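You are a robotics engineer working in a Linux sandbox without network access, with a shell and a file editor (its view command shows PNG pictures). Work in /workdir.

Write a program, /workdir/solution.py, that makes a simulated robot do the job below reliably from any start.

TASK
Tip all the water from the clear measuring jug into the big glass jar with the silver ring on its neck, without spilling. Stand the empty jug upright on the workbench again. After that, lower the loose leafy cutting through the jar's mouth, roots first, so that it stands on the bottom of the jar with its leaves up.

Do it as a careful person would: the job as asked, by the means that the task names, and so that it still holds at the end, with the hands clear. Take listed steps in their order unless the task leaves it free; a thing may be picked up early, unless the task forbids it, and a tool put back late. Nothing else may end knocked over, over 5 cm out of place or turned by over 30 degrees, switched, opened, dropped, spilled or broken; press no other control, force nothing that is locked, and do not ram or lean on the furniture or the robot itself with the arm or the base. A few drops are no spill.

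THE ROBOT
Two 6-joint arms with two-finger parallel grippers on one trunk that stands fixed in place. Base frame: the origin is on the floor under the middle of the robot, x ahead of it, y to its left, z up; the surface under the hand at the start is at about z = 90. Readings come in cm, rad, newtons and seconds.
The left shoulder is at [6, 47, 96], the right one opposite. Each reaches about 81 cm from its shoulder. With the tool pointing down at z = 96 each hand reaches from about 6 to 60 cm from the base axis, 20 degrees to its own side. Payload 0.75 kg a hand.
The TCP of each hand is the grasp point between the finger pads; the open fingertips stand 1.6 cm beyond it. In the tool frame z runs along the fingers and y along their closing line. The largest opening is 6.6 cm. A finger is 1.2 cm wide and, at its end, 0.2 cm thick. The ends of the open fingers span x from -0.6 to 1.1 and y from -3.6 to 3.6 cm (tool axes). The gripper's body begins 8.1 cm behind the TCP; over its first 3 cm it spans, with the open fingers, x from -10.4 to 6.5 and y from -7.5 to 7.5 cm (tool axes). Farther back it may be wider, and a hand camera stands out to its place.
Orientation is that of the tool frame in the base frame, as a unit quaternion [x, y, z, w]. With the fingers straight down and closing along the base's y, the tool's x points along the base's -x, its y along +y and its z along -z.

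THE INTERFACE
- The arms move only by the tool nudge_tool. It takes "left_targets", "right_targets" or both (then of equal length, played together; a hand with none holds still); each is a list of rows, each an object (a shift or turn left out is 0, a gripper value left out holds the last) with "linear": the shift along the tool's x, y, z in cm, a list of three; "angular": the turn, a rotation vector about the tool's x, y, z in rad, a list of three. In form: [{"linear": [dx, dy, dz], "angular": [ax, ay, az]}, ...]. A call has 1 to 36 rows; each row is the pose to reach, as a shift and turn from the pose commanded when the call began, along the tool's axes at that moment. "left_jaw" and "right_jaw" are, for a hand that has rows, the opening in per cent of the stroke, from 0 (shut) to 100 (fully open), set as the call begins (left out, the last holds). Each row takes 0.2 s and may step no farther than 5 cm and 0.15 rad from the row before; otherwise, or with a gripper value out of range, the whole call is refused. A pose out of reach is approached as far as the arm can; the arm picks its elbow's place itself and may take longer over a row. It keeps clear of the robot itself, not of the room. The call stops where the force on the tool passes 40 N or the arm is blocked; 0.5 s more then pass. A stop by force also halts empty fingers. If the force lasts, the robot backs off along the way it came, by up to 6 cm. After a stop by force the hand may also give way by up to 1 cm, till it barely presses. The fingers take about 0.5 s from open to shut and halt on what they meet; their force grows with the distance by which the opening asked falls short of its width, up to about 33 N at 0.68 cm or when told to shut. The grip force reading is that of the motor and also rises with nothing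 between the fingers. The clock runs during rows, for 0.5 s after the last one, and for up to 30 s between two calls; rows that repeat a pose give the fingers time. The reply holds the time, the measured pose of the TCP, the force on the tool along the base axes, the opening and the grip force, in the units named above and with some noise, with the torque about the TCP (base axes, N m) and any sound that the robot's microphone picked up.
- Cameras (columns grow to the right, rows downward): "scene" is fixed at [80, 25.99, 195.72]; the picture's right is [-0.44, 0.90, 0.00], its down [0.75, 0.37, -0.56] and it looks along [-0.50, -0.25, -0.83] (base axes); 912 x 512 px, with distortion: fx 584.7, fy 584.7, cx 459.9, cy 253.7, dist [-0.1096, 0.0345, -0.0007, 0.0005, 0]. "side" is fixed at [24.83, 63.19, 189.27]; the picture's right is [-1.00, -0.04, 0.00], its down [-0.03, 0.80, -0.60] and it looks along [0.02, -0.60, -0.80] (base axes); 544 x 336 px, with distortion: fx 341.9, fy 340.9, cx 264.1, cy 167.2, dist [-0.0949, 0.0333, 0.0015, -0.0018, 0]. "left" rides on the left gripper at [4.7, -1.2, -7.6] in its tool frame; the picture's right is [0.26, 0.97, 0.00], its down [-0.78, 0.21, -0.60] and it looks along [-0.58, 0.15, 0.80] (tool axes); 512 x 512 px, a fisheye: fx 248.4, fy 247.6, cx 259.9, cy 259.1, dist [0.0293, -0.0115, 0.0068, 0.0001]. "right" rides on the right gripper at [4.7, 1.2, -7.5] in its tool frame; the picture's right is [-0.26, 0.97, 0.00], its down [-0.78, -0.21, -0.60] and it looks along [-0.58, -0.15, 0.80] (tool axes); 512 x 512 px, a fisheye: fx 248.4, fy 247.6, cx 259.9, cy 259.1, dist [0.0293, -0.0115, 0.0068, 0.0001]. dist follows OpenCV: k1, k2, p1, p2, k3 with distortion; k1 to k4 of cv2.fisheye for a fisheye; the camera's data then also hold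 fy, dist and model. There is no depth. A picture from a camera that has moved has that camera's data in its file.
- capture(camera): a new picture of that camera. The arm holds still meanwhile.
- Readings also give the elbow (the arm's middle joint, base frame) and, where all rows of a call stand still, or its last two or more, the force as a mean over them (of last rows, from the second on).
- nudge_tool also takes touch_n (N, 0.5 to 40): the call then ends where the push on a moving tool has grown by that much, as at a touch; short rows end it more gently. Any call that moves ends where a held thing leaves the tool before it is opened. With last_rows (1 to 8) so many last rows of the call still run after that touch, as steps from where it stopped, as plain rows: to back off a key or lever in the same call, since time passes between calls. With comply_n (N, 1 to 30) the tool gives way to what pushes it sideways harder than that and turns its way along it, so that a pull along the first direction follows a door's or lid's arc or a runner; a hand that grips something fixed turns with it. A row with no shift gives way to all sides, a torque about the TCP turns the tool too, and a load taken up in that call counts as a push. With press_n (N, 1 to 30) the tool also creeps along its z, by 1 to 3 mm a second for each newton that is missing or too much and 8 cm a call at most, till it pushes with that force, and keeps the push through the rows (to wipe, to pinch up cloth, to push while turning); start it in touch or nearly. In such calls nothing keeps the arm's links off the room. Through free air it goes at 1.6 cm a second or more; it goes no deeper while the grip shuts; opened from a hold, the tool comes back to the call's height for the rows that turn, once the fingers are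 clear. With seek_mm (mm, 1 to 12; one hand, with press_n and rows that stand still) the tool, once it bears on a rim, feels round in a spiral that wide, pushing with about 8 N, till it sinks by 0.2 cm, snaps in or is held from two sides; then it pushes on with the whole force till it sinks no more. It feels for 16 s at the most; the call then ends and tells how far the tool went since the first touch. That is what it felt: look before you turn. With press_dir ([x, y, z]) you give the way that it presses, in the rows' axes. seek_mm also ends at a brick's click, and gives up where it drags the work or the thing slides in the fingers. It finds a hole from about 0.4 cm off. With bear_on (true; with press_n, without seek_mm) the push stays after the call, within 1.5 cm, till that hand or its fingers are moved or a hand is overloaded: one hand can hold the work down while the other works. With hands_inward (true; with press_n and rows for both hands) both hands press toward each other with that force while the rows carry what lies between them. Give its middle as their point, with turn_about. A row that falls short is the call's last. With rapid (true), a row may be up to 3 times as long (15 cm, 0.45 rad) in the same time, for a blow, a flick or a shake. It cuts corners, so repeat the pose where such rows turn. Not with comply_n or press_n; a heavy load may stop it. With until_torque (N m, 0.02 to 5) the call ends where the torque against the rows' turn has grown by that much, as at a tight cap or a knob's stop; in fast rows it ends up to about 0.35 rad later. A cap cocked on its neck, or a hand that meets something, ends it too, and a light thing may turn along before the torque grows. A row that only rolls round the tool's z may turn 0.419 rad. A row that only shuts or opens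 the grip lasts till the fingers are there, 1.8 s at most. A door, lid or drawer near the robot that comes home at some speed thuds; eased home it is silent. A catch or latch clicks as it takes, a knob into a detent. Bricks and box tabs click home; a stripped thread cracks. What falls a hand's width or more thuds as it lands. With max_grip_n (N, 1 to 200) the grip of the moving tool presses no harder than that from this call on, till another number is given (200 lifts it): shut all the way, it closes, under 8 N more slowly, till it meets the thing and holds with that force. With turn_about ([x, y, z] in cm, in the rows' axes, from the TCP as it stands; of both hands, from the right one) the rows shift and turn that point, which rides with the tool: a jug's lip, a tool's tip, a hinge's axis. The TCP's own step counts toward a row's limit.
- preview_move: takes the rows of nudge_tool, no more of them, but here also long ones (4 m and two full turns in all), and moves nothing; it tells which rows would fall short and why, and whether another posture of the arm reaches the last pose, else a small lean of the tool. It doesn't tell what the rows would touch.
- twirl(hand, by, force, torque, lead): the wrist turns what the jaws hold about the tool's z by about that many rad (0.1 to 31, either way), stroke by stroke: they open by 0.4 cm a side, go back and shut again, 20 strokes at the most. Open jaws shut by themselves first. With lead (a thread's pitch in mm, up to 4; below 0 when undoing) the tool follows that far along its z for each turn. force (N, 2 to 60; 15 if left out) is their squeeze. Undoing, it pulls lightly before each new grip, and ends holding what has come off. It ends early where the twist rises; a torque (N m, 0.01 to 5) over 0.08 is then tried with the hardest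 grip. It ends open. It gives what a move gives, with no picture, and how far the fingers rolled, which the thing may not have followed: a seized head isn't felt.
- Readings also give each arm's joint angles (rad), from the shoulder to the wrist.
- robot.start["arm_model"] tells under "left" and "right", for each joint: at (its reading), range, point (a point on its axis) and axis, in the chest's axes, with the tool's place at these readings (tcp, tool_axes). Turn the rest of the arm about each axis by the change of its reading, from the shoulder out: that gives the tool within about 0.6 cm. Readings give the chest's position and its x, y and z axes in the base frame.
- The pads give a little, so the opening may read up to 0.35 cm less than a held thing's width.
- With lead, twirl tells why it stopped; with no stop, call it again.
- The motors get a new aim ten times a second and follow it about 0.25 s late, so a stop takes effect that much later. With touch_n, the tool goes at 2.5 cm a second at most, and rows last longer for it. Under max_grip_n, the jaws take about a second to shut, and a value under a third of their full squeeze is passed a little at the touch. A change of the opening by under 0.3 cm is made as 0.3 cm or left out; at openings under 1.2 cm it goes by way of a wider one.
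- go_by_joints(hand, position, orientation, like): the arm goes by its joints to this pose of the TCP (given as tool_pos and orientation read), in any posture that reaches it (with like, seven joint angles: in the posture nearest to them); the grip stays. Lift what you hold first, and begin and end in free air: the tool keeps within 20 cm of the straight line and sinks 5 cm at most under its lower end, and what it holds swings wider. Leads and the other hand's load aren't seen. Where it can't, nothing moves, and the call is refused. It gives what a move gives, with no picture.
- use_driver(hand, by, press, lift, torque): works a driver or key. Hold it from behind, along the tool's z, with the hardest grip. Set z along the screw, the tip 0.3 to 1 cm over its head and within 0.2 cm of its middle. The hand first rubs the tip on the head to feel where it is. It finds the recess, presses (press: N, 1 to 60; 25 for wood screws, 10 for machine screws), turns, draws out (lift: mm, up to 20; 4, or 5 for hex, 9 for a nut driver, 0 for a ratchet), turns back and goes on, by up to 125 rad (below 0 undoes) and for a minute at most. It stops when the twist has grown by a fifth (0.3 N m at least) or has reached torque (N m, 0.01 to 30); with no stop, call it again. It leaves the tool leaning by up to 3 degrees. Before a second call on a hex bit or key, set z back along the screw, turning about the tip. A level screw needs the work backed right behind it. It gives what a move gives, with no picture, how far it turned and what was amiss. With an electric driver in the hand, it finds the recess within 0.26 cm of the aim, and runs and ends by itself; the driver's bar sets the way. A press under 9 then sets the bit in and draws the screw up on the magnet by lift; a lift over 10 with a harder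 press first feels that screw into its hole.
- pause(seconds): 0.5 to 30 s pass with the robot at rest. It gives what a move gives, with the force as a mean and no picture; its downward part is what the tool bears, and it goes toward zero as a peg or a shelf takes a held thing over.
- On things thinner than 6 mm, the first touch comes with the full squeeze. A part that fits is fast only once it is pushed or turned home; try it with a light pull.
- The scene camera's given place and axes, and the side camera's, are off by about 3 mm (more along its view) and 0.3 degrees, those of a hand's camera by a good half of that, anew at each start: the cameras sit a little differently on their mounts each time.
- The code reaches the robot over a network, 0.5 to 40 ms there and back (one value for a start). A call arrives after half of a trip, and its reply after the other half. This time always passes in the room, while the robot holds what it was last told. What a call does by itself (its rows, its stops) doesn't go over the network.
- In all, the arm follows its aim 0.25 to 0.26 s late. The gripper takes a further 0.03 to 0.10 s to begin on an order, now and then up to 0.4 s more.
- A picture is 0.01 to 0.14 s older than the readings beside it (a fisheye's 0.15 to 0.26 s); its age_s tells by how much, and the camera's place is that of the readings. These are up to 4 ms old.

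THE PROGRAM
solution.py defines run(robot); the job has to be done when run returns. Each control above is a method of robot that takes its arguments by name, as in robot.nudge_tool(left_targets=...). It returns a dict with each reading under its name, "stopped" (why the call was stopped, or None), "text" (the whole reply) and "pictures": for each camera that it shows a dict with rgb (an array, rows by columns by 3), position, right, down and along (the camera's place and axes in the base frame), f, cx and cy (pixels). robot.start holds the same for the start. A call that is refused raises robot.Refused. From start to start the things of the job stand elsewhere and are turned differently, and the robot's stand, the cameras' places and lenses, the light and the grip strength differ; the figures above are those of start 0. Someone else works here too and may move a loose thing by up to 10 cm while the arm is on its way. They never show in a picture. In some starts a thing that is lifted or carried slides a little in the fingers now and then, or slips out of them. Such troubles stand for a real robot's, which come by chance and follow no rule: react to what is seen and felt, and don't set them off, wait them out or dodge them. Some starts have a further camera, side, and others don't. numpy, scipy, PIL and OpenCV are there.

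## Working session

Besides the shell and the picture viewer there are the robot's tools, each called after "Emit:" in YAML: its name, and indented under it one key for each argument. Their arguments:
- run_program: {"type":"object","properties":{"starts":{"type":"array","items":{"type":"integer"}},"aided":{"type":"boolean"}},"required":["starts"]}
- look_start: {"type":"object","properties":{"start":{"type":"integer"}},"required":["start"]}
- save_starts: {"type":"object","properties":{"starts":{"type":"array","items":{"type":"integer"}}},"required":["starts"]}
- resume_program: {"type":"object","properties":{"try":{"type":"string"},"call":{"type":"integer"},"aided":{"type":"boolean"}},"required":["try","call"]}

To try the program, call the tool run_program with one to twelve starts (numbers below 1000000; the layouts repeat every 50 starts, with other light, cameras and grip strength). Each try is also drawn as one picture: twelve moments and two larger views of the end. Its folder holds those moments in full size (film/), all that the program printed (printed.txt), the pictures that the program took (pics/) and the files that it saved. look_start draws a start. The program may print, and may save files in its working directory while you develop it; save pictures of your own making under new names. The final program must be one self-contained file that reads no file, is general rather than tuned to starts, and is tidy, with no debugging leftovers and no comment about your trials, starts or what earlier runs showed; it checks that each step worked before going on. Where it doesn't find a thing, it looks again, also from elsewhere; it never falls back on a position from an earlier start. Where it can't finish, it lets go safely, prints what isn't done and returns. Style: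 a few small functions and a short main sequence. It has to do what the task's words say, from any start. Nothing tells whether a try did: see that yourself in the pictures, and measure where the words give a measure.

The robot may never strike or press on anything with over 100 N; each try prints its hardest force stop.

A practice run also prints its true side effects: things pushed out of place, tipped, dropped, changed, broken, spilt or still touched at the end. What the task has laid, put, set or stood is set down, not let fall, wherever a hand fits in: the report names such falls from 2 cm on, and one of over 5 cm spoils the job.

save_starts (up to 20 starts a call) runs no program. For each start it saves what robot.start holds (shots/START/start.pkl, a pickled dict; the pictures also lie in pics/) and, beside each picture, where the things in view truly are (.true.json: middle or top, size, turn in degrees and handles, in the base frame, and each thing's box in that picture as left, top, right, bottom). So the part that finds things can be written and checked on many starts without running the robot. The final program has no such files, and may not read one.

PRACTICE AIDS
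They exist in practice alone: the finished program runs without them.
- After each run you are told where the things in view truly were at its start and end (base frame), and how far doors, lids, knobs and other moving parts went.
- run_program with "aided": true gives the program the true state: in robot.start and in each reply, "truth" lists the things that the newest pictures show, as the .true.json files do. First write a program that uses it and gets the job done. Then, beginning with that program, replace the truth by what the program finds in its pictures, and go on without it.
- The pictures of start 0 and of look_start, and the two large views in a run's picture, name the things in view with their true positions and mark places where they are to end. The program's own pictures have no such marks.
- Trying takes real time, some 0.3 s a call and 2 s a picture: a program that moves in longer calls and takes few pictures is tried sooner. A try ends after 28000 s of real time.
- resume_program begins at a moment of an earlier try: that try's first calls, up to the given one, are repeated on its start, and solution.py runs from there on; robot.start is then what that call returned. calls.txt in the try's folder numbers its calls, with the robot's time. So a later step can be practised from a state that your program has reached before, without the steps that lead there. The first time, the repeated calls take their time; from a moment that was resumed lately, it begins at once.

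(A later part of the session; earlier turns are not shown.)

```bash
cd /workdir && cat src/d_kinematics.py src/e_arm.py src/f_scene.py
```

```text
# ---------------------------------------------------------------- the arm's model

SHOULDER = {"left": np.array([6.0, 47.0, 96.0]), "right": np.array([6.0, -47.0, 96.0])}
JOINT_SIGN = {"left": np.array([-1, 1, 1, -1, 1, -1]), "right": np.ones(6)}
LOWEST = np.array([-3.05, -1.81, 0.035, -2.95, 0.17, -2.95])
HIGHEST = np.array([3.05, 1.22, 3.1, 2.95, 2.2, 2.95])
UPPER_ARM, FOREARM, HAND = np.array([5.96, 0.0, 30.0]), 30.0, 19.97
LEVEL = turn("y", np.pi / 2)
STROKE = 6.6


def links(side, joints):
    """The poses of elbow, wrist and tool."""
    q = np.moveaxis(joints, -1, 0)
    elbow = shift(*SHOULDER[side]) @ turn("z", q[0]) @ turn("y", q[1]) @ shift(*UPPER_ARM) @ turn("y", q[2] - np.pi / 2)
    wrist = elbow @ shift(FOREARM) @ turn("x", q[3]) @ turn("y", q[4])
    return elbow, wrist, wrist @ turn("x", q[5]) @ shift(HAND) @ LEVEL


def solve(side, path):
    """Joints along tool paths (..., n, 4, 4); the wrist always stays bent the same way."""
    wrist = path[..., :3, 3] - HAND * path[..., :3, 2] - SHOULDER[side]
    upper, offset = norm(UPPER_ARM), np.arctan2(UPPER_ARM[0], UPPER_ARM[2])
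    out, distance = norm(wrist[..., :2], axis=-1), norm(wrist, axis=-1)
    fold = np.arccos(np.clip((distance ** 2 - upper ** 2 - FOREARM ** 2) / (2 * upper * FOREARM), -1, 1))
    swing = np.arctan2(wrist[..., 1], wrist[..., 0])
    tip = np.arctan2(out, wrist[..., 2]) - np.arctan2(FOREARM * np.sin(fold), upper + FOREARM * np.cos(fold)) - offset
    rest = turn("y", np.pi / 2 - tip - fold - offset) @ turn("z", -swing) @ path @ inv(LEVEL)
    twist = np.unwrap(np.arctan2(rest[..., 1, 0], -rest[..., 2, 0]))
    roll = np.unwrap(np.arctan2(rest[..., 0, 1], rest[..., 0, 2]))
    return np.stack([swing, tip, fold + offset, twist, np.arccos(np.clip(rest[..., 0, 0], -1, 1)), roll], -1)


def ease_of(joints):
    """How well the arm can work at these joints: 1 with ease, 0 just about, less not at all.

    An arm that is nearly straight is avoided, as its friction then reads as a great force.
    """
    tip, fold = np.exp(1j * joints[..., 1]), np.exp(1j * joints[..., 2])
    wrist = tip * (complex(UPPER_ARM[2], UPPER_ARM[0]) + FOREARM * fold)
    stops = np.minimum(joints - LOWEST, HIGHEST - joints).min(-1)
    bent = (joints[..., 2] - 0.5) / 0.7
    return np.min([(stops - 0.08) / 0.25, bent * abs(bent), (wrist.imag - 6) / 6], 0)


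def gripper_balls(opening):
    """The gripper's bulk as rows of x, y, z and radius, in the tool's frame."""
    y = opening / 2
    fingers = [(x, s * (y + out), z, r) for s in (-1, 1) for x, out, z, r in
               [(0.4, 0.2, 1.0, 0.7), (0.4, 0.7, -0.3, 1.1), (0.3, 1.2, -2, 1.7), (1.4, 1.4, -4.3, 1.7),
                (-1.3, 1.4, -4.3, 1.6), (1.5, 2.6, -5.8, 1.6), (-1.5, 2.6, -5.8, 1.6)]]
    rail = [(0, y, -8.3, 2.5) for y in (-6, -3, 0, 3, 6)]
    cameras = [(5, 0, -7.8, 2.0), (-5, 0, -12, 2.0), (-8.5, 0, -11.5, 3.2)]
    return np.array(fingers + rail + cameras + [(-1, 0, -12, 3.0), (0, 0, -16, 3.5), (0, 0, -20, 3.6)])


def place_balls(pose, balls):
    centres = place(pose, balls[:, :3])
    return np.concatenate([centres, np.broadcast_to(balls[:, 3:], centres.shape[:-1] + (1,))], -1)


def arm_balls(side, joints, tool_balls):
    """The balls of forearm and tool."""
    elbow, _, tool = links(side, joints)
    forearm = np.array([(x, 0, 0, 3.6) for x in range(0, 30, 5)])
    return np.concatenate([place_balls(elbow, forearm), place_balls(tool, tool_balls)], -2)


def shoulder_balls(side, joints):
    """The balls of the arm's foot and upper arm."""
    turret = shift(*SHOULDER[side]) @ turn("z", joints[..., 0])
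    foot = place_balls(turret, np.array([(0, 0, -2, 7.5), (0, 0, -9, 10.0)]))
    upper = place_balls(turret @ turn("y", joints[..., 1]), np.array([(0, 0, z, 3.8) for z in range(8, 31, 5)]))
    return np.concatenate([foot, upper], -2)


def gap(balls, others):
    """The least distance between balls (..., n, 4) and others (..., m, 4)."""
    squares = (np.sum(balls[..., :, None, :3] ** 2, -1) + np.sum(others[..., None, :, :3] ** 2, -1)
               - 2 * balls[..., :3] @ np.swapaxes(others[..., :3], -1, -2))
    return np.min(np.sqrt(np.maximum(squares, 0)) - balls[..., :, None, 3] - others[..., None, :, 3], axis=(-1, -2))


# ---------------------------------------------------------------- moving

FAST, CAREFUL, SLOW = (3.5, 0.12), (1.6, 0.06), (0.6, 0.03)


def timed(side, path, pace):
    """Rows along a path that start and end gently; `pace` is the most cm and rad in a row.

    The straighter the arm, the more slowly its elbow moves.
    """
    steps, fold = to_vector(inv(path[:-1]) @ path[1:]), solve(side, path)[:, 2]
    elbow = abs(np.diff(fold)) / np.clip(np.minimum(fold[:-1], fold[1:]) - 0.65, 0.15, 1) / FAST[1]
    cost = np.max([norm(steps[:, :3], axis=1) / pace[0], norm(steps[:, 3:], axis=1) / pace[1], elbow], 0)
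    spent = np.r_[0, np.cumsum(cost + 1e-6)]
    count = int(spent[-1]) + 3
    speed = np.minimum(np.minimum(np.arange(count) + 1, count - np.arange(count)), 3)
    index = np.interp(spent[-1] * np.cumsum(speed) / speed.sum(), spent, np.arange(len(path)))
    first = np.minimum(index.astype(int), len(steps) - 1)
    return path[first] @ from_vector(steps[first] * (index - first)[:, None])


class Arm:
    """One arm. `bias` leads from the tool's reading to its true pose, `hold` from there to what it holds.

    `trail` lists the tool's poses since it took that thing up from `spot`.
    """

    def __init__(self, robot, side):
        self.robot, self.side = robot, side
        self.note(robot.start)
        self.command, self.bias, self.measured = self.reading, np.eye(4), np.inf
        self.mount = inv(self.reading) @ camera_pose(robot.start["pictures"][side])
        self.held, self.hold, self.first_hold, self.trail, self.spot = None, None, None, [], None
        self.gape, self.slipped, self.haste = None, False, 1.0

    def note(self, reply):
        rotation = Rotation.from_quat(reply[self.side + "_orientation"]).as_rotvec()
        self.reading = from_vector(np.r_[reply[self.side + "_tool_pos"], rotation])
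        self.joints = np.delete(reply[self.side + "_joint angles"], 2) * JOINT_SIGN[self.side]
        self.opening, self.upthrust = reply[self.side + "_grip_width"], reply[self.side + "_ft_force"][2]

    @property
    def pose(self):
        return self.reading @ self.bias

    @property
    def empty(self):
        return self.slipped or (self.held.heavy and self.opening < 0.15)

    @property
    def slack(self):
        """How unsure `bias` and `hold` are, up to 1; it grows as the joints leave the `measured` ones."""
        return min(0.35 + 0.65 * np.max(abs(self.joints - self.measured)), 1)

    def balls(self):
        tool = place_balls(self.bias, gripper_balls(self.opening))
        return np.vstack([arm_balls(self.side, self.joints, tool), shoulder_balls(self.side, self.joints)])

    def send(self, poses, **options):
        """One call through commanded poses."""
        rows = [{"linear": v[:3].tolist(), "angular": v[3:].tolist()} for v in to_vector(inv(self.command) @ poses)]
        reply = self.robot.nudge_tool(**{self.side + "_targets": rows}, **options)
        self.note(reply)
        self.command = self.reading if reply["stopped"] else poses[-1]
        if reply["stopped"]:
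            self.slipped = "left the tool" in reply["stopped"]
            self.haste = self.haste if self.slipped else 0.5
            raise Trouble(f"the {self.side} arm was stopped: {reply['stopped']}")

    def play(self, commands, pace):
        rows = timed(self.side, np.concatenate([[self.command], commands]), self.haste * np.array(pace))
        for part in np.array_split(rows, (len(rows) - 1) // min(36, int(2.8 / pace[1])) + 1):
            self.send(part)

    def follow(self, path, pace=CAREFUL):
        """Take the true tool through poses, keeping the lead that the command has on the reading."""
        path = np.reshape(path, (-1, 4, 4)) @ inv(self.bias)
        path[:, :3, 3] += self.command[:3, 3] - self.reading[:3, 3]
        path[:, :3, :3] = self.command[:3, :3] @ self.reading[:3, :3].T @ path[:, :3, :3]
        self.play(path, pace)

    def settle(self, target, within=0.2):
        """Make up for what the soft joints fall short of the target."""
        for _ in range(5):
            miss = to_vector(inv(self.pose) @ target)
            if norm(miss[:3]) < within and norm(miss[3:]) < 4 * within * DEG:
                break
            self.follow(target, SLOW)

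    def swing(self, stops):
        """Go straight from one set of joint angles to the next."""
        joints = np.vstack([np.linspace(a, b, 25)[1:] for a, b in zip([self.joints, *stops], stops)])
        self.play(links(self.side, joints)[2], FAST)

    def jaws(self, opening):
        self.send(np.array([self.command] * 6), **{self.side + "_jaw": 100 * opening / STROKE})


# ---------------------------------------------------------------- what is where

FIXED_DOUBT = [0.25] * 3 + [0.2 * DEG] * 3
HAND_DOUBT = [0.4] * 3 + [2.2 * DEG, 2.2 * DEG, 3.5 * DEG]
MOUNT_DOUBT = [0.05] * 3 + [0.1 * DEG] * 3
STANDING_DOUBT = [0.8, 0.8, 0.1, 0.2 * DEG, 0.2 * DEG, 5 * DEG]
GUESS_DOUBT = [1.8, 1.8, 0.1, 0.2 * DEG, 0.2 * DEG, 6 * DEG]


def hand_frame(arm):
    """The hand's true pose as a frame to fit; the less sure its bias, the more of it is given up."""
    pose = arm.reading @ from_vector((1 - 0.3 * arm.slack ** 2) * to_vector(arm.bias))
    return Frame(pose @ shift(z=-10), np.multiply(HAND_DOUBT, arm.slack), offset=shift(z=10))


class Look:
    """Things fitted to a set of pictures, from where they are believed to be or from a guess."""

    def __init__(self, scene, pictures, things, guess=None):
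        self.scene, self.guess, self.frames = scene, guess, {}
        self.hands = {side: hand_frame(arm) for side, arm in scene.arms.items()}
        balls = np.vstack([arm.balls() for arm in scene.arms.values()])
        self.views = {name: View(picture, self.camera(name, picture), balls) for name, picture in pictures.items()}
        for thing in things:
            arm, guessed = scene.holder(thing), guess is not None and thing is things[-1]
            pose = guess if guessed else scene.where(thing)
            if arm:
                hold = inv(arm.pose) @ pose
                pivot = shift(*-hold[:3, 3]) @ hold
                doubt = thing.play * (2.5 if guessed else arm.slack)
                self.frames[thing] = Frame(pivot, doubt, self.hands[arm.side], inv(pivot) @ hold)
            else:
                self.frames[thing] = Frame(pose, GUESS_DOUBT if guessed else STANDING_DOUBT)
        self.sights = {(thing, name): Sight(view, thing, self.frames[thing])
                       for thing in things for name, view in self.views.items()}
        fit(list(self.sights.values()))

    def camera(self, name, picture):
        if name in self.hands:
            return Frame(self.scene.arms[name].mount, MOUNT_DOUBT, self.hands[name])
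        return Frame(camera_pose(picture), FIXED_DOUBT)

    def cameras(self, thing):
        """The cameras that bear the thing out."""
        return [name for name in self.views if self.sights[thing, name].marks]

    def doubts(self, thing):
        """Whether the thing may have moved: under two cameras bear it out, or not the fixed one, or not its hand's."""
        fixed, holder = self.sights[thing, "scene"], self.scene.holder(thing)
        return (len(self.cameras(thing)) < 2 or (fixed.shown > 0.5 and fixed.support < 0.55)
                or (holder and self.sights[thing, holder.side].support < thing.plain))

    def misses(self, thing):
        return not self.cameras(thing) and any(self.sights[thing, name].shown > 0.7 for name in self.views)

    def evidence(self, thing):
        """How well the pictures bear the fit out; each camera adds up to 2."""
        pose, sights = self.frames[thing].pose()[None], [self.sights[thing, name] for name in self.cameras(thing)]
        return sum(sight.shown * (likeness(thing, sight.view, pose)[0] + sight.support) for sight in sights)

    def keep(self):
        """Take the fit as the new belief."""
        used = {frame for sight in self.sights.values() if sight.marks
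                for frame in {*sight.view.frame.chain()} ^ {*sight.frame.chain()}}
        for side, arm in self.scene.arms.items():
            if self.hands[side] in used:
                arm.bias = inv(arm.reading) @ self.hands[side].pose()
                arm.measured = arm.joints if self.guess is None else arm.measured
        for thing, frame in self.frames.items():
            if frame.parent:
                self.scene.holder(thing).hold = inv(frame.parent.pose()) @ frame.pose()
            else:
                self.scene.places[thing] = upright(frame.pose())
        return self


class Scene:
    """The two arms and where the things are believed to be."""

    def __init__(self, robot):
        self.robot = robot
        self.arms = {side: Arm(robot, side) for side in SHOULDER}
        self.eye = np.array(robot.start["pictures"]["scene"]["position"])
        self.places, self.tried = {}, []

    def where(self, thing):
        holder = self.holder(thing)
        return holder.pose @ holder.hold if holder else self.places[thing]

    def holder(self, thing):
        return next((arm for arm in self.arms.values() if arm.held is thing), None)

    def other(self, arm):
        return next(other for other in self.arms.values() if other is not arm)

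    def travel(self, arm, goal):
        if np.max(abs(goal - arm.joints)) > 0.06:
            arm.swing(route(Room(self, arm.side), arm.joints, goal, arm.opening))

    def capture(self):
        reply = self.robot.pause(seconds=0.5)
        for arm in self.arms.values():
            arm.note(reply)
        return {name: self.robot.capture(camera=name)["pictures"][name] for name in ("scene", *self.arms)}

    def look(self, thing):
        """Measure the thing and the jar afresh."""
        pictures = self.capture()
        look = Look(self, pictures, [JAR, thing])
        doubted = [other for other in (JAR, thing) if look.doubts(other)]
        if any([self.find(pictures, other, 1.1 * look.evidence(other)) for other in doubted]):
            look = Look(self, pictures, [JAR, thing])
        return look.keep()

    def find(self, pictures, thing, least=0):
        """Search for a thing on the bench, or below where it was held; it counts as found where two cameras agree."""
        things = [JAR, thing] if JAR in self.places and thing is not JAR else [thing]
        if self.holder(thing):
            guesses = shift(z=-np.arange(0, 7, 2)) @ self.where(thing)
        else:
            guesses = [pose for view in Look(self, pictures, []).views.values() for pose in candidates(thing, view)]
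            guesses += [self.places[thing]] if thing in self.places else []
        best = max((Look(self, pictures, things, guess) for guess in guesses), key=lambda look: look.evidence(thing))
        plain = any(best.sights[thing, name].support > thing.plain for name in pictures)
        return plain and len(best.cameras(thing)) > 1 and best.evidence(thing) > max(least, 1.2) and best.keep()
```

```bash
cd /workdir && cat src/g_plan.py
```

```text
# ---------------------------------------------------------------- planning

APPROACH, LIFT, HOVER = 7.0, 6.0, 2.5
Plan = namedtuple("Plan", "score arm grasp way joints")
NO_PLAN = Plan(0, None, None, None, None)


class Room:
    """What one arm has to keep clear of. Behind the things the bench may be cluttered."""

    def __init__(self, scene, side, but=None):
        self.side = side
        things = [place_balls(scene.where(thing), thing.balls) for thing in scene.places if thing is not but]
        self.balls = np.vstack([arm.balls() for arm in scene.arms.values() if arm.side != side] + things)
        self.back = max([pose[0, 3] for pose in scene.places.values()], default=35)

    def around(self, balls):
        x, z, radius = balls[..., 0], balls[..., 2], balls[..., 3]
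        floor = BENCH + np.clip(x + radius - self.back - 7, 0.5, 11)
        walls = np.min([z - radius - floor, self.back + 22 - x - radius, 160 - z - radius], 0).min(-1)
        return np.minimum(gap(balls, self.balls), walls)

    def clearance(self, joints, opening):
        balls = arm_balls(self.side, joints, gripper_balls(opening))
        return np.minimum(self.around(balls), gap(balls[..., 6:, :], shoulder_balls(self.side, joints)))


def route(room, start, goal, opening):
    """Joints to pass on a short, clear way; close to its ends, less room will do."""
    rng, share = np.random.default_rng(0), np.linspace(0, 1, 14)[:, None]
    ends = np.array([start, goal])
    tips, least = links(room.side, ends)[2][:, :3, 3], room.clearance(ends, opening) - 0.3
    for wanted, spread in (5, 0), (5, 0.2), (5, 0.4), (5, 0.7), (3.5, 0.4), (3.5, 0.7), (2, 0.4), (2, 0.7):
        vias = start + np.array([[1 / 3], [2 / 3]]) * (goal - start)
        if spread:
            vias = ends + rng.uniform(0, 0.5, (150, 2, 1)) * (ends[::-1] - ends) + rng.normal(0, spread, (150, 2, 6))
        stops = np.insert(np.clip(vias, LOWEST + 0.1, HIGHEST - 0.1).reshape(-1, 2, 6), [0, 2], ends, 1)
        joints = stops[:, :-1, None] + share * np.diff(stops, axis=1)[:, :, None]
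        from_ends = norm(links(room.side, joints)[2][..., None, :3, 3] - tips, axis=-1)
        needed = np.minimum((least + 0.2 * from_ends).min(-1), wanted)
        reached = ease_of(joints) >= min(*ease_of(ends), 0)
        clear = np.all(reached & (room.clearance(joints, opening) >= needed), (1, 2))
        if clear.any():
            stops = min(stops[clear], key=lambda s: norm(np.diff(s, axis=0), axis=1).sum())
            return stops[1:] if spread else stops[-1:]
    raise Trouble(f"no clear way for the {room.side} arm")


def watched_points(scene, job, way):
    return np.vstack([place(scene.places[JAR], JAR.lines.points), place(way[job.key], job.watched)])


def best_plan(scene, job, ways):
    """The best arm, grasp and way for a job; grasps and ways are given as (cost, poses). Tried grasps cost more."""
    thing, holder, best = job.thing, scene.holder(job.thing), NO_PLAN
    grasps = [(0, inv(holder.hold))] if holder else job.grasps
    cost = np.add.outer([cost for cost, _ in ways],
                        [cost + 0.5 * sum(grasp is tried for tried in scene.tried) for cost, grasp in grasps])
    tools = np.array([way for _, way in ways])[:, None] @ np.array([grasp for _, grasp in grasps])[:, None]
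    tools = np.concatenate([tools[:, :, :1] @ shift(z=0 if holder else -APPROACH), tools], 2)
    for arm in [holder] if holder else scene.arms.values():
        room, joints = Room(scene, arm.side, but=thing), solve(arm.side, tools)
        bound = np.minimum(ease_of(joints).min(-1) + (0.2 if holder else 0), 1) * np.exp(-cost)
        for w, g in zip(*np.unravel_index(np.argsort(-bound, None)[:600], bound.shape)):
            if bound[w, g] <= best.score:
                break
            load = place_balls(ways[w][1], thing.balls)
            clear = min(room.clearance(joints[w, g], 3.0).min(), room.around(load[1:job.carry]).min(initial=9) + 1,
                        gap(load, shoulder_balls(arm.side, joints[w, g, 1:])).min())
            hiding = arm_balls(arm.side, joints[w, g, 1 + job.key], gripper_balls(1))
            shown = unhidden(scene.eye, watched_points(scene, job, ways[w][1]), hiding).mean()
            score = (bound[w, g] * np.interp(shown, [0.4, 0.9], [job.blind, 1])
                     * np.interp(clear, [-0.5, -0.4, 1.5] if holder else [-0.4, 0.6, 2.5], [0, 0.05, 1]))
            if score > best.score:
                best = Plan(score, arm, grasps[g][1], ways[w][1], joints[w, g])
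    return best


def aimed(point, azimuth, dip):
    """The tool at a point, pointing along `azimuth` and down by `dip`, with its camera below the fingers."""
    return shift(*point) @ turn("z", azimuth) @ turn("y", np.pi / 2 + dip)


def handle_grasps():
    """The fingers come from one side, slanted downward, and pinch the flat of the handle's upright bar."""
    return [(np.interp(dip, [5, 20, 35, 50], [0.2, 0, 0.15, 1.3]),
             aimed((9.5, -0.6 * way, min(9.7, 10.9 - dip / 24)), way * np.pi / 2, dip * DEG))
            for dip, way in product(range(5, 51, 5), (1, -1))]


def top_grasps():
    """The fingers come from above and pinch the top of the handle: enough to slide the jug, not to lift it."""
    return [(abs(dip - 90) / 100, aimed((9.1, 0, 12.4), np.pi, dip * DEG) @ turn("z", roll))
            for dip, roll in product(range(45, 121, 15), (0, np.pi))]


def pouring(jar, bearing, tilt):
    """The jug tipped by `tilt` with its lip over the jar's mouth and its body toward `bearing`."""
    back = np.interp(tilt / DEG, [10, 40, 52], [9.0, 2.8, 1.3])
    above = np.interp(tilt / DEG, [10, 40, 52, 62, 75, 102], [3.5, 4.2, 3.7, 3.0, 2.7, 3.0])
    return (standing(*jar[:2, 3], bearing) @ shift(back, 0, JAR_HEIGHT + above)
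            @ turn("y", -tilt) @ shift(*-LIP))


def carrying(jug, jar, bearing, twist):
    """The jug's way from the bench round the jar to where tipping begins, as it turns by `twist`."""
    end = pouring(jar, bearing, 10 * DEG)
    polar = [complex(*(pose[:2, 3] - jar[:2, 3])) for pose in (jug, end)]
    share = np.linspace(0, 1, POUR.carry - 1)
    spot = polar[0] * (polar[1] / polar[0]) ** share
    height = np.interp(share, [0, 1], [BENCH + LIFT, end[2, 3]])
    across = (shift(jar[0, 3] + spot.real, jar[1, 3] + spot.imag, height)
              @ turn("z", heading(jug) + share * twist) @ turn("y", -10 * DEG * share))
    return np.concatenate([[jug], across])


def pour_ways(jug, jar):
    """The jug's ways from the bench to full tilt, one for each side of the jar."""
    tilts = np.linspace(20, 102, 9) * DEG
    return [(abs(twist) / 15, np.concatenate([carrying(jug, jar, heading(jug) + twist, twist),
                                              pouring(jar, heading(jug) + twist, tilts)]))
            for twist in np.arange(-280, 281, 8) * DEG]


def stem_grasps():
    """The fingertips pinch the upright stem below its leaf."""
    return [(abs(dip - 22) / 100 + ((off - 10) / 120) ** 2,
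             aimed((-0.08, -0.62, 21.0), (201 + off) * DEG, dip * DEG) @ shift(z=-1))
            for off, dip in product(range(-90, 91, 15), (2, 12, 22, 32))]


def bare_stem_grasps(cost):
    """The fingers pinch the bare stem that bends over: this reaches farther, but holds less firmly."""
    return [(cost, aimed((-9.0, -2.7, 20.4), 9 * DEG, dip * DEG)) for dip in (-10, 5, 20, 35, 50)]


def over_jar(jar, yaw, height):
    """The cutting upright with the middle of its roots on the jar's axis, so high above the bench."""
    return standing(*jar[:2, 3], yaw) @ shift(*-ROOTS, height)


def plant_ways(cutting, jar):
    """The cutting's ways from the bench to the jar's floor, one for each turn that it may make."""
    share = np.linspace(0, 1, PLANT.carry - 1)
    spots = cutting[:2, 3] + share[:, None] * (jar[:2, 3] - cutting[:2, 3])
    heights = np.interp(-norm(spots - jar[:2, 3], axis=1), [-16, -10], [LIFT, JAR_HEIGHT + HOVER])
    return [(abs(twist) / 15, np.concatenate([
        [cutting], standing(*spots.T, heading(cutting) + share * twist) @ shift(z=heights),
        over_jar(jar, heading(cutting) + twist, np.linspace(JAR_HEIGHT, JAR_FLOOR, 5))]))
        for twist in np.arange(-200, 201, 10) * DEG]


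# A way reaches the jar after `carry` poses. At pose `key`, the cameras have to see the points `watched`;
# a plan that hides them from the fixed camera keeps the share `blind` of its score. `parallax` weighs the angle
# between two views by the axis that it turns about: upright stems are placed only by views from different sides.
Job = namedtuple("Job", "thing grasps loose_grasps ways carry key watched blind parallax")
POUR = Job(JUG, handle_grasps(), top_grasps(), pour_ways, 14, 18, JUG.lines.points, 1.0, (1, 1, 1))
PLANT = Job(CUTTING, stem_grasps() + bare_stem_grasps(3.9), stem_grasps() + bare_stem_grasps(1), plant_ways, 11, 10,
            np.vstack([curve(stem[:4], 0.6) for stem in STEMS]), 0.2, (0, 0, 2.2))


def job_plan(scene, job, start=None):
    return best_plan(scene, job, job.ways(scene.where(job.thing) if start is None else start, scene.places[JAR]))


def shifting_ways(scene, job, least):
    """Ways to turn the thing on the bench and to move it along the row of things, till its job scores over `least`."""
    start, share, ways = scene.places[job.thing], np.linspace(0, 1, 10), []
    others = np.vstack([place_balls(pose, thing.balls)
                        for thing, pose in scene.places.items() if thing is not job.thing])
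    front = min(pose[0, 3] for pose in scene.places.values()) - start[0, 3]
    heights = np.interp(share, [0, 0.1, 0.9, 1], [0, 1, 1, 0]) * (0.2 if job.thing.heavy else 2.0)
    for x, y, twist in product({0, front}, np.arange(-20, 11, 5) * np.sign(start[1, 3]),
                               np.array([-130, -90, -60, -35, 0, 35, 60, 90, 130]) * DEG):
        way = shift(x * share, y * share, heights) @ start @ turn("z", twist * share)
        gaps = gap(place_balls(way, job.thing.balls), others)
        score = job_plan(scene, job, way[-1]).score if gaps.min() >= min(gaps[0], 1.5) else 0
        if score > least:
            ways.append((np.hypot(x, y) / 12 + abs(twist) / 3 - np.log(score), way))
    return ways


def lookout(scene, arm, points, parallax, hiding, busy):
    """Joints from which this hand's camera sees the points past `hiding` balls, and keeps off `busy` balls."""
    room, target = Room(scene, arm.side), (points.min(0) + points.max(0)) / 2
    room.balls = np.vstack([room.balls, busy.reshape(-1, 4)])
    azimuth, dip, distance, roll, off = grid(np.arange(0, 360, 15) * DEG, np.array([25, 38, 50, 62]) * DEG,
                                             [26, 33, 41], [0, np.pi], np.array([5, 18, 40]) * DEG)
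    tools = (aimed(target, azimuth, dip) @ shift(z=-distance) @ turn("z", roll) @ turn("y", off)
             @ shift(*-arm.mount[:3, 3]))
    eyes, joints = tools @ arm.mount, solve(arm.side, tools[:, None])[:, 0]
    fixed = (scene.eye - target) / norm(scene.eye - target)
    crossing = np.minimum(norm(np.cross(eyes[:, :3, 3] - target, fixed) * parallax, axis=1) / distance, 1)
    cost = distance / 40 + off / 3 + abs(dip - 50 * DEG) + (1 - crossing)
    best, bound = (0, arm.joints), np.minimum(ease_of(joints), 1) * np.exp(-cost)
    for i in np.argsort(-bound):
        if bound[i] <= best[0]:
            break
        balls, local = arm_balls(arm.side, joints[i], gripper_balls(STROKE)), place(inv(eyes[i]), points)
        ahead = local[:, 2] > 0.6 * norm(local, axis=1)
        seen = np.mean(ahead & unhidden(eyes[i, :3, 3], points, np.vstack([balls, hiding])))
        score = bound[i] * min((room.clearance(joints[i], STROKE) - 2.5) / 2, 1)
        score *= seen ** 3 * (0.1 + unhidden(scene.eye, points, balls).mean()) / 1.1
        if score > best[0]:
            best = score, joints[i]
    return best[1]
```

```bash
cd /workdir && cat src/h_steps.py
```

```text
# ---------------------------------------------------------------- the steps

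RAISED = np.array([0, -0.5, 1.38, 0, 1.9, 0])
SURVEYS = np.array([[0.5, -0.58, 1.47, 0, 1.88, -1.0], [0.65, -0.15, 1.1, 0.2, 1.93, -0.6],
                    [1.3, -0.2, 0.98, -0.3, 1.93, 0.6]])


def park(scene, posture=SURVEYS[0]):
    """Take both hands to a posture above the bench."""
    for arm in scene.arms.values():
        scene.travel(arm, posture * JOINT_SIGN[arm.side])


def survey(scene, things):
    """Look over the bench, from one posture after another, till the things are found."""
    for posture in SURVEYS:
        park(scene, posture)
        pictures = scene.capture()
        things = [thing for thing in things if not scene.find(pictures, thing)]
        if not things:
            return park(scene)
    raise Trouble(f"the {things[0].name} is not to be found")


def differs(pose, other, by):
    change = to_vector(inv(pose) @ other)
    return norm(change[:3]) > by or norm(change[3:]) > 7 * by * DEG


def off_axis(scene, thing):
    return norm((scene.where(thing) - scene.places[JAR])[:2, 3])


def close_in(scene, thing, plan):
    """Bring the fingers round the thing by the hand's own camera. They narrow before their wide roots come near it."""
    arm, unseen = plan.arm, 0
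    for distance in 3.7, 2.8, 1.3, -0.3:
        if distance < 0:
            arm.jaws(arm.gape)
        cameras = scene.look(thing).cameras(thing)
        unseen = 0 if arm.side in cameras else unseen + 1
        if not cameras or unseen > 1 or differs(scene.places[thing], plan.way[0], 2.2):
            raise Trouble(f"the {thing.name} is not where it was")
        target = scene.places[thing] @ plan.grasp @ shift(z=-distance)
        arm.follow(target)
        arm.settle(target, 0.3)


def grip(scene, thing, plan):
    """Take hold of the thing as planned."""
    arm = plan.arm
    scene.tried.append(plan.grasp)
    arm.gape = 3.3 if thing is JUG and plan.grasp[2, 3] > 11 else 2.1
    arm.jaws(arm.gape + 1)
    scene.travel(arm, plan.joints[0])
    try:
        close_in(scene, thing, plan)
    except Trouble:
        arm.follow(plan.way[0] @ plan.grasp @ shift(z=-APPROACH))
        raise
    arm.held, arm.trail, arm.spot, arm.measured = thing, [arm.pose], scene.places[thing], np.inf
    arm.hold = arm.first_hold = inv(arm.pose) @ scene.places[thing]
    arm.jaws(0)
    if arm.empty:
        raise Trouble(f"the fingers missed the {thing.name}")


def carry(arm, poses, pace=CAREFUL):
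    """Take the held thing through poses, and remember the way."""
    tools = np.reshape(poses, (-1, 4, 4)) @ inv(arm.hold)
    arm.trail += list(tools)
    arm.follow(tools, pace)


def watch(scene, arm, closely=False):
    """Measure the held thing and the jar afresh; gives whether the jar stands where it stood."""
    jar, look = scene.places[JAR], scene.look(arm.held)
    if look.misses(JAR):
        raise Trouble("the jar is not where it was")
    if arm.empty or not set(look.cameras(arm.held)) - {arm.side if closely else None}:
        raise Trouble(f"the {arm.held.name} is not seen in the fingers")
    if norm((arm.hold @ inv(arm.first_hold))[:3, 3]) > (2 if arm.held.heavy else 3.2):
        raise Trouble(f"the {arm.held.name} has slid in the fingers")
    return not differs(scene.places[JAR], jar, 2)


def watch_at_jar(scene, arm, closely):
    if not watch(scene, arm, closely):
        raise Trouble("the jar has moved")


def height_of(scene, thing):
    return scene.where(thing)[2, 3] - BENCH


def release(scene, arm):
    """Open the fingers and draw them straight back."""
    scene.places[arm.held] = upright(scene.where(arm.held))
    arm.held, arm.slipped, start = None, False, arm.pose
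    arm.jaws(arm.gape)
    for distance in 0.5, 1, 1.6, 2.4, 3.5, 5, APPROACH:
        arm.follow(start @ shift(z=-distance))


def set_down(scene, arm, friction):
    """Lower the held thing till it is on its spot, or pushes on it harder than friction does; ease off and let go."""
    least, easy = np.inf, arm.command
    for _ in range(12):
        height = scene.where(arm.held)[2, 3] - arm.spot[2, 3]
        if height < least - 0.15:
            least, easy = height, arm.command
        felt = arm.upthrust > np.interp(height, [0.3, 1.5], [friction + 3, 25])
        if felt or height < (-1 if arm.held.heavy else -0.05):
            break
        arm.follow(shift(z=height - 0.4) @ arm.spot @ inv(arm.hold), SLOW)
    arm.play([easy], SLOW)
    release(scene, arm)


def put_back(scene, arm):
    """Take the held thing back the way it came, a little higher where the arm reaches, and stand it down."""
    trail = np.array(arm.trail)
    nearest = norm(to_vector(inv(arm.pose) @ trail) * [1, 1, 1, 10, 10, 10], axis=1).argmin()
    sunk = max(arm.spot[2, 3] - (trail[0] @ arm.hold)[2, 3], 0)
    back = max((shift(z=up) @ trail[:nearest + 1][::-1] for up in (1.5 + sunk, sunk)),
               key=lambda path: min(ease_of(solve(arm.side, path)).min(), 0.05))[:-1]
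    for first in range(0, len(back), 6):
        arm.follow(back[first:first + 6])
    arm.spot = shift(*arm.spot[:3, 3]) @ turn("z", heading(trail[0] @ arm.hold))
    arm.follow(shift(z=2.2) @ arm.spot @ inv(arm.hold))
    friction = arm.upthrust
    scene.look(arm.held)
    arm.settle(shift(z=1.2) @ arm.spot @ inv(arm.hold), 0.3)
    set_down(scene, arm, friction)


def turn_round(scene, job, score):
    """Slide and turn the thing on the bench, if that gives its job a much better score."""
    ways = shifting_ways(scene, job, 3 * score)
    plan = best_plan(scene, job._replace(grasps=job.loose_grasps, carry=0, key=0, blind=1), ways) if ways else NO_PLAN
    if plan.score:
        grip(scene, job.thing, plan)
        for poses in np.array_split(plan.way[1:], 3):
            carry(plan.arm, poses, (1.0, 0.06))
        release(scene, plan.arm)
        survey(scene, [job.thing])


def post_lookout(scene, job, plan):
    """Bring the free hand's camera to where it sees the work at the jar."""
    other, points = scene.other(plan.arm), watched_points(scene, job, plan.way)
    working = arm_balls(plan.arm.side, plan.joints[1:], gripper_balls(1))
    busy = np.concatenate([working, place_balls(plan.way, job.thing.balls)], 1)
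    other.jaws(STROKE)
    scene.travel(other, lookout(scene, other, points, job.parallax, working[job.key], busy))


def fetch(scene, job):
    """Lift the thing and bring it to the jar; gives the arm and the heading that the thing has there."""
    plan = job_plan(scene, job)
    if plan.score < 0.06:
        turn_round(scene, job, plan.score)
        plan = job_plan(scene, job)
    if not plan.score:
        raise Trouble(f"the {job.thing.name} is out of reach")
    arm = plan.arm
    grip(scene, job.thing, plan)
    carry(arm, plan.way[1])
    arm.settle(plan.way[1] @ inv(arm.hold), 1.5)
    watch(scene, arm)
    for _ in range(5):
        plan = job_plan(scene, job)
        if not plan.score:
            break
        post_lookout(scene, job, plan)
        for leg in np.array_split(plan.way[2:job.carry], 2):
            if not watch(scene, arm) or differs(inv(plan.grasp), arm.hold, 2):
                break
            carry(arm, leg)
        else:
            if watch(scene, arm):
                return arm, heading(plan.way[job.carry])
    raise Trouble(f"there is no way to bring the {job.thing.name} to the jar")


def tip(scene, arm, bearing, tilts):
    """Turn the jug about its lip through tilts given in degrees."""
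    for tilt in tilts:
        carry(arm, pouring(scene.places[JAR], bearing, tilt * DEG), (0.5, 0.016) if tilt > 50 else (0.9, 0.04))


def aim_lip(scene, arm, bearing, tilt):
    """Hold the jug at a tilt at which nothing flows yet, till the pictures show its lip where it is expected."""
    for _ in range(3):
        tip(scene, arm, bearing, [tilt])
        expected = inv(scene.places[JAR]) @ scene.where(JUG) @ shift(*LIP)
        watch_at_jar(scene, arm, closely=tilt == 34)
        if not differs(inv(scene.places[JAR]) @ scene.where(JUG) @ shift(*LIP), expected, 0.7):
            break


def pour(scene):
    """Aim the jug while nothing flows, then empty it without a halt, as a trickle would run down its outside."""
    survey(scene, [JAR, JUG, CUTTING])
    arm, bearing = fetch(scene, POUR)
    for tilt in 22, 34, 46, 56:
        tip(scene, arm, bearing, [tilt - 7, tilt - 3])
        aim_lip(scene, arm, bearing, tilt)
    tip(scene, arm, bearing, [58, 63, 69, 75, 81, 87, 93, 98, 102])
    watch_at_jar(scene, arm, closely=False)
    scene.robot.pause(seconds=3)
    if lean(scene.where(JUG)) < 93 * DEG:
        raise Trouble("the jug does not tip far enough")


def stand_jug(scene):
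    """Stand the jug where it was taken up, and see that it stands."""
    if scene.holder(JUG):
        put_back(scene, scene.holder(JUG))
    park(scene)
    if not scene.look(JUG).cameras(JUG):
        survey(scene, [JUG])


def pass_mouth(scene, arm):
    """Lower the roots into the jar's mouth. If they catch on the ring, lift them straight up and aim a little aside."""
    for aside in np.vstack([np.zeros((2, 3)), circle(0.3, 0, 5)[[0, 2, 4, 1, 3]], circle(0.55, 0, 8)]):
        for heights in (2.3, 2.0, 1.7), (1.3, 1.0, 0.7), (0.4, -1.1):
            watch_at_jar(scene, arm, closely=True)
            for height in heights:
                target = shift(*aside) @ over_jar(scene.places[JAR], heading(scene.where(CUTTING)), JAR_HEIGHT + height)
                arm.follow(target @ inv(arm.hold), SLOW)
        scene.look(CUTTING)
        if height_of(scene, CUTTING) < JAR_HEIGHT - 0.65:
            return
        arm.play([shift(z=3.5) @ arm.command], SLOW)
    raise Trouble("the roots do not pass the jar's mouth")


def lower_into_jar(scene, arm):
    """Go straight down from the mouth; further looks correct only the height."""
    end = upright(scene.where(CUTTING)) @ shift(z=JAR_FLOOR) @ inv(arm.hold)
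    for height in 13, 6:
        arm.follow(shift(z=height) @ end, (1.0, 0.03))
        scene.look(CUTTING)
        if height_of(scene, CUTTING) > JAR_HEIGHT - 2:
            raise Trouble("the cutting does not go down into the jar")
        end = shift(z=BENCH + JAR_FLOOR - (end @ arm.hold)[2, 3]) @ end
        arm.spot, arm.trail = end @ arm.hold, [end]
    arm.follow(shift(z=1.5) @ end, (1.0, 0.03))
    set_down(scene, arm, arm.upthrust)


def plant(scene):
    """Stand the cutting on the jar's floor, unless it is there already, and see that it stays."""
    survey(scene, [JAR, CUTTING])
    if off_axis(scene, CUTTING) < 3:
        return
    arm, _ = fetch(scene, PLANT)
    pass_mouth(scene, arm)
    lower_into_jar(scene, arm)
    seen = scene.look(CUTTING).cameras(CUTTING)
    park(scene)
    if not seen or off_axis(scene, CUTTING) > 3:
        raise Trouble("the cutting is not seen standing in the jar")


def bears(scene, arm):
    """Whether the hand still bears its thing; a light one may hang on it after it has slipped."""
    if arm.held.heavy or not arm.empty:
        return not arm.empty
    return len(scene.look(arm.held).cameras(arm.held)) > 1 and height_of(scene, arm.held) > 1.5


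def let_go(scene):
    """Stand down whatever is held, see where the things are now, and draw back the hands."""
    for arm in scene.arms.values():
        if arm.held:
            (put_back if bears(scene, arm) else release)(scene, arm)
    pictures = scene.capture()
    for thing in list(scene.places):
        scene.find(pictures, thing)
    park(scene)


def succeeds(step, scene):
    try:
        step(scene)
    except (Trouble, ValueError, scene.robot.Refused) as trouble:
        print(f"{step.__name__.replace('_', ' ')}: {trouble}")
        return False
    return True


def attempt(step, scene):
    """Do a step; after a trouble, let go and begin it anew."""
    for _ in range(5):
        if succeeds(step, scene):
            return True
        if not any(succeeds(let_go, scene) for _ in range(3)):
            break
    return False


def raise_hands(scene):
    park(scene, RAISED)


def run(robot):
    scene, steps = Scene(robot), [raise_hands, pour, stand_jug, plant]
    while steps and attempt(steps[0], scene):
        steps.pop(0)
    if steps:
        print("Not done:", ", ".join(step.__name__.replace("_", " ") for step in steps))
```

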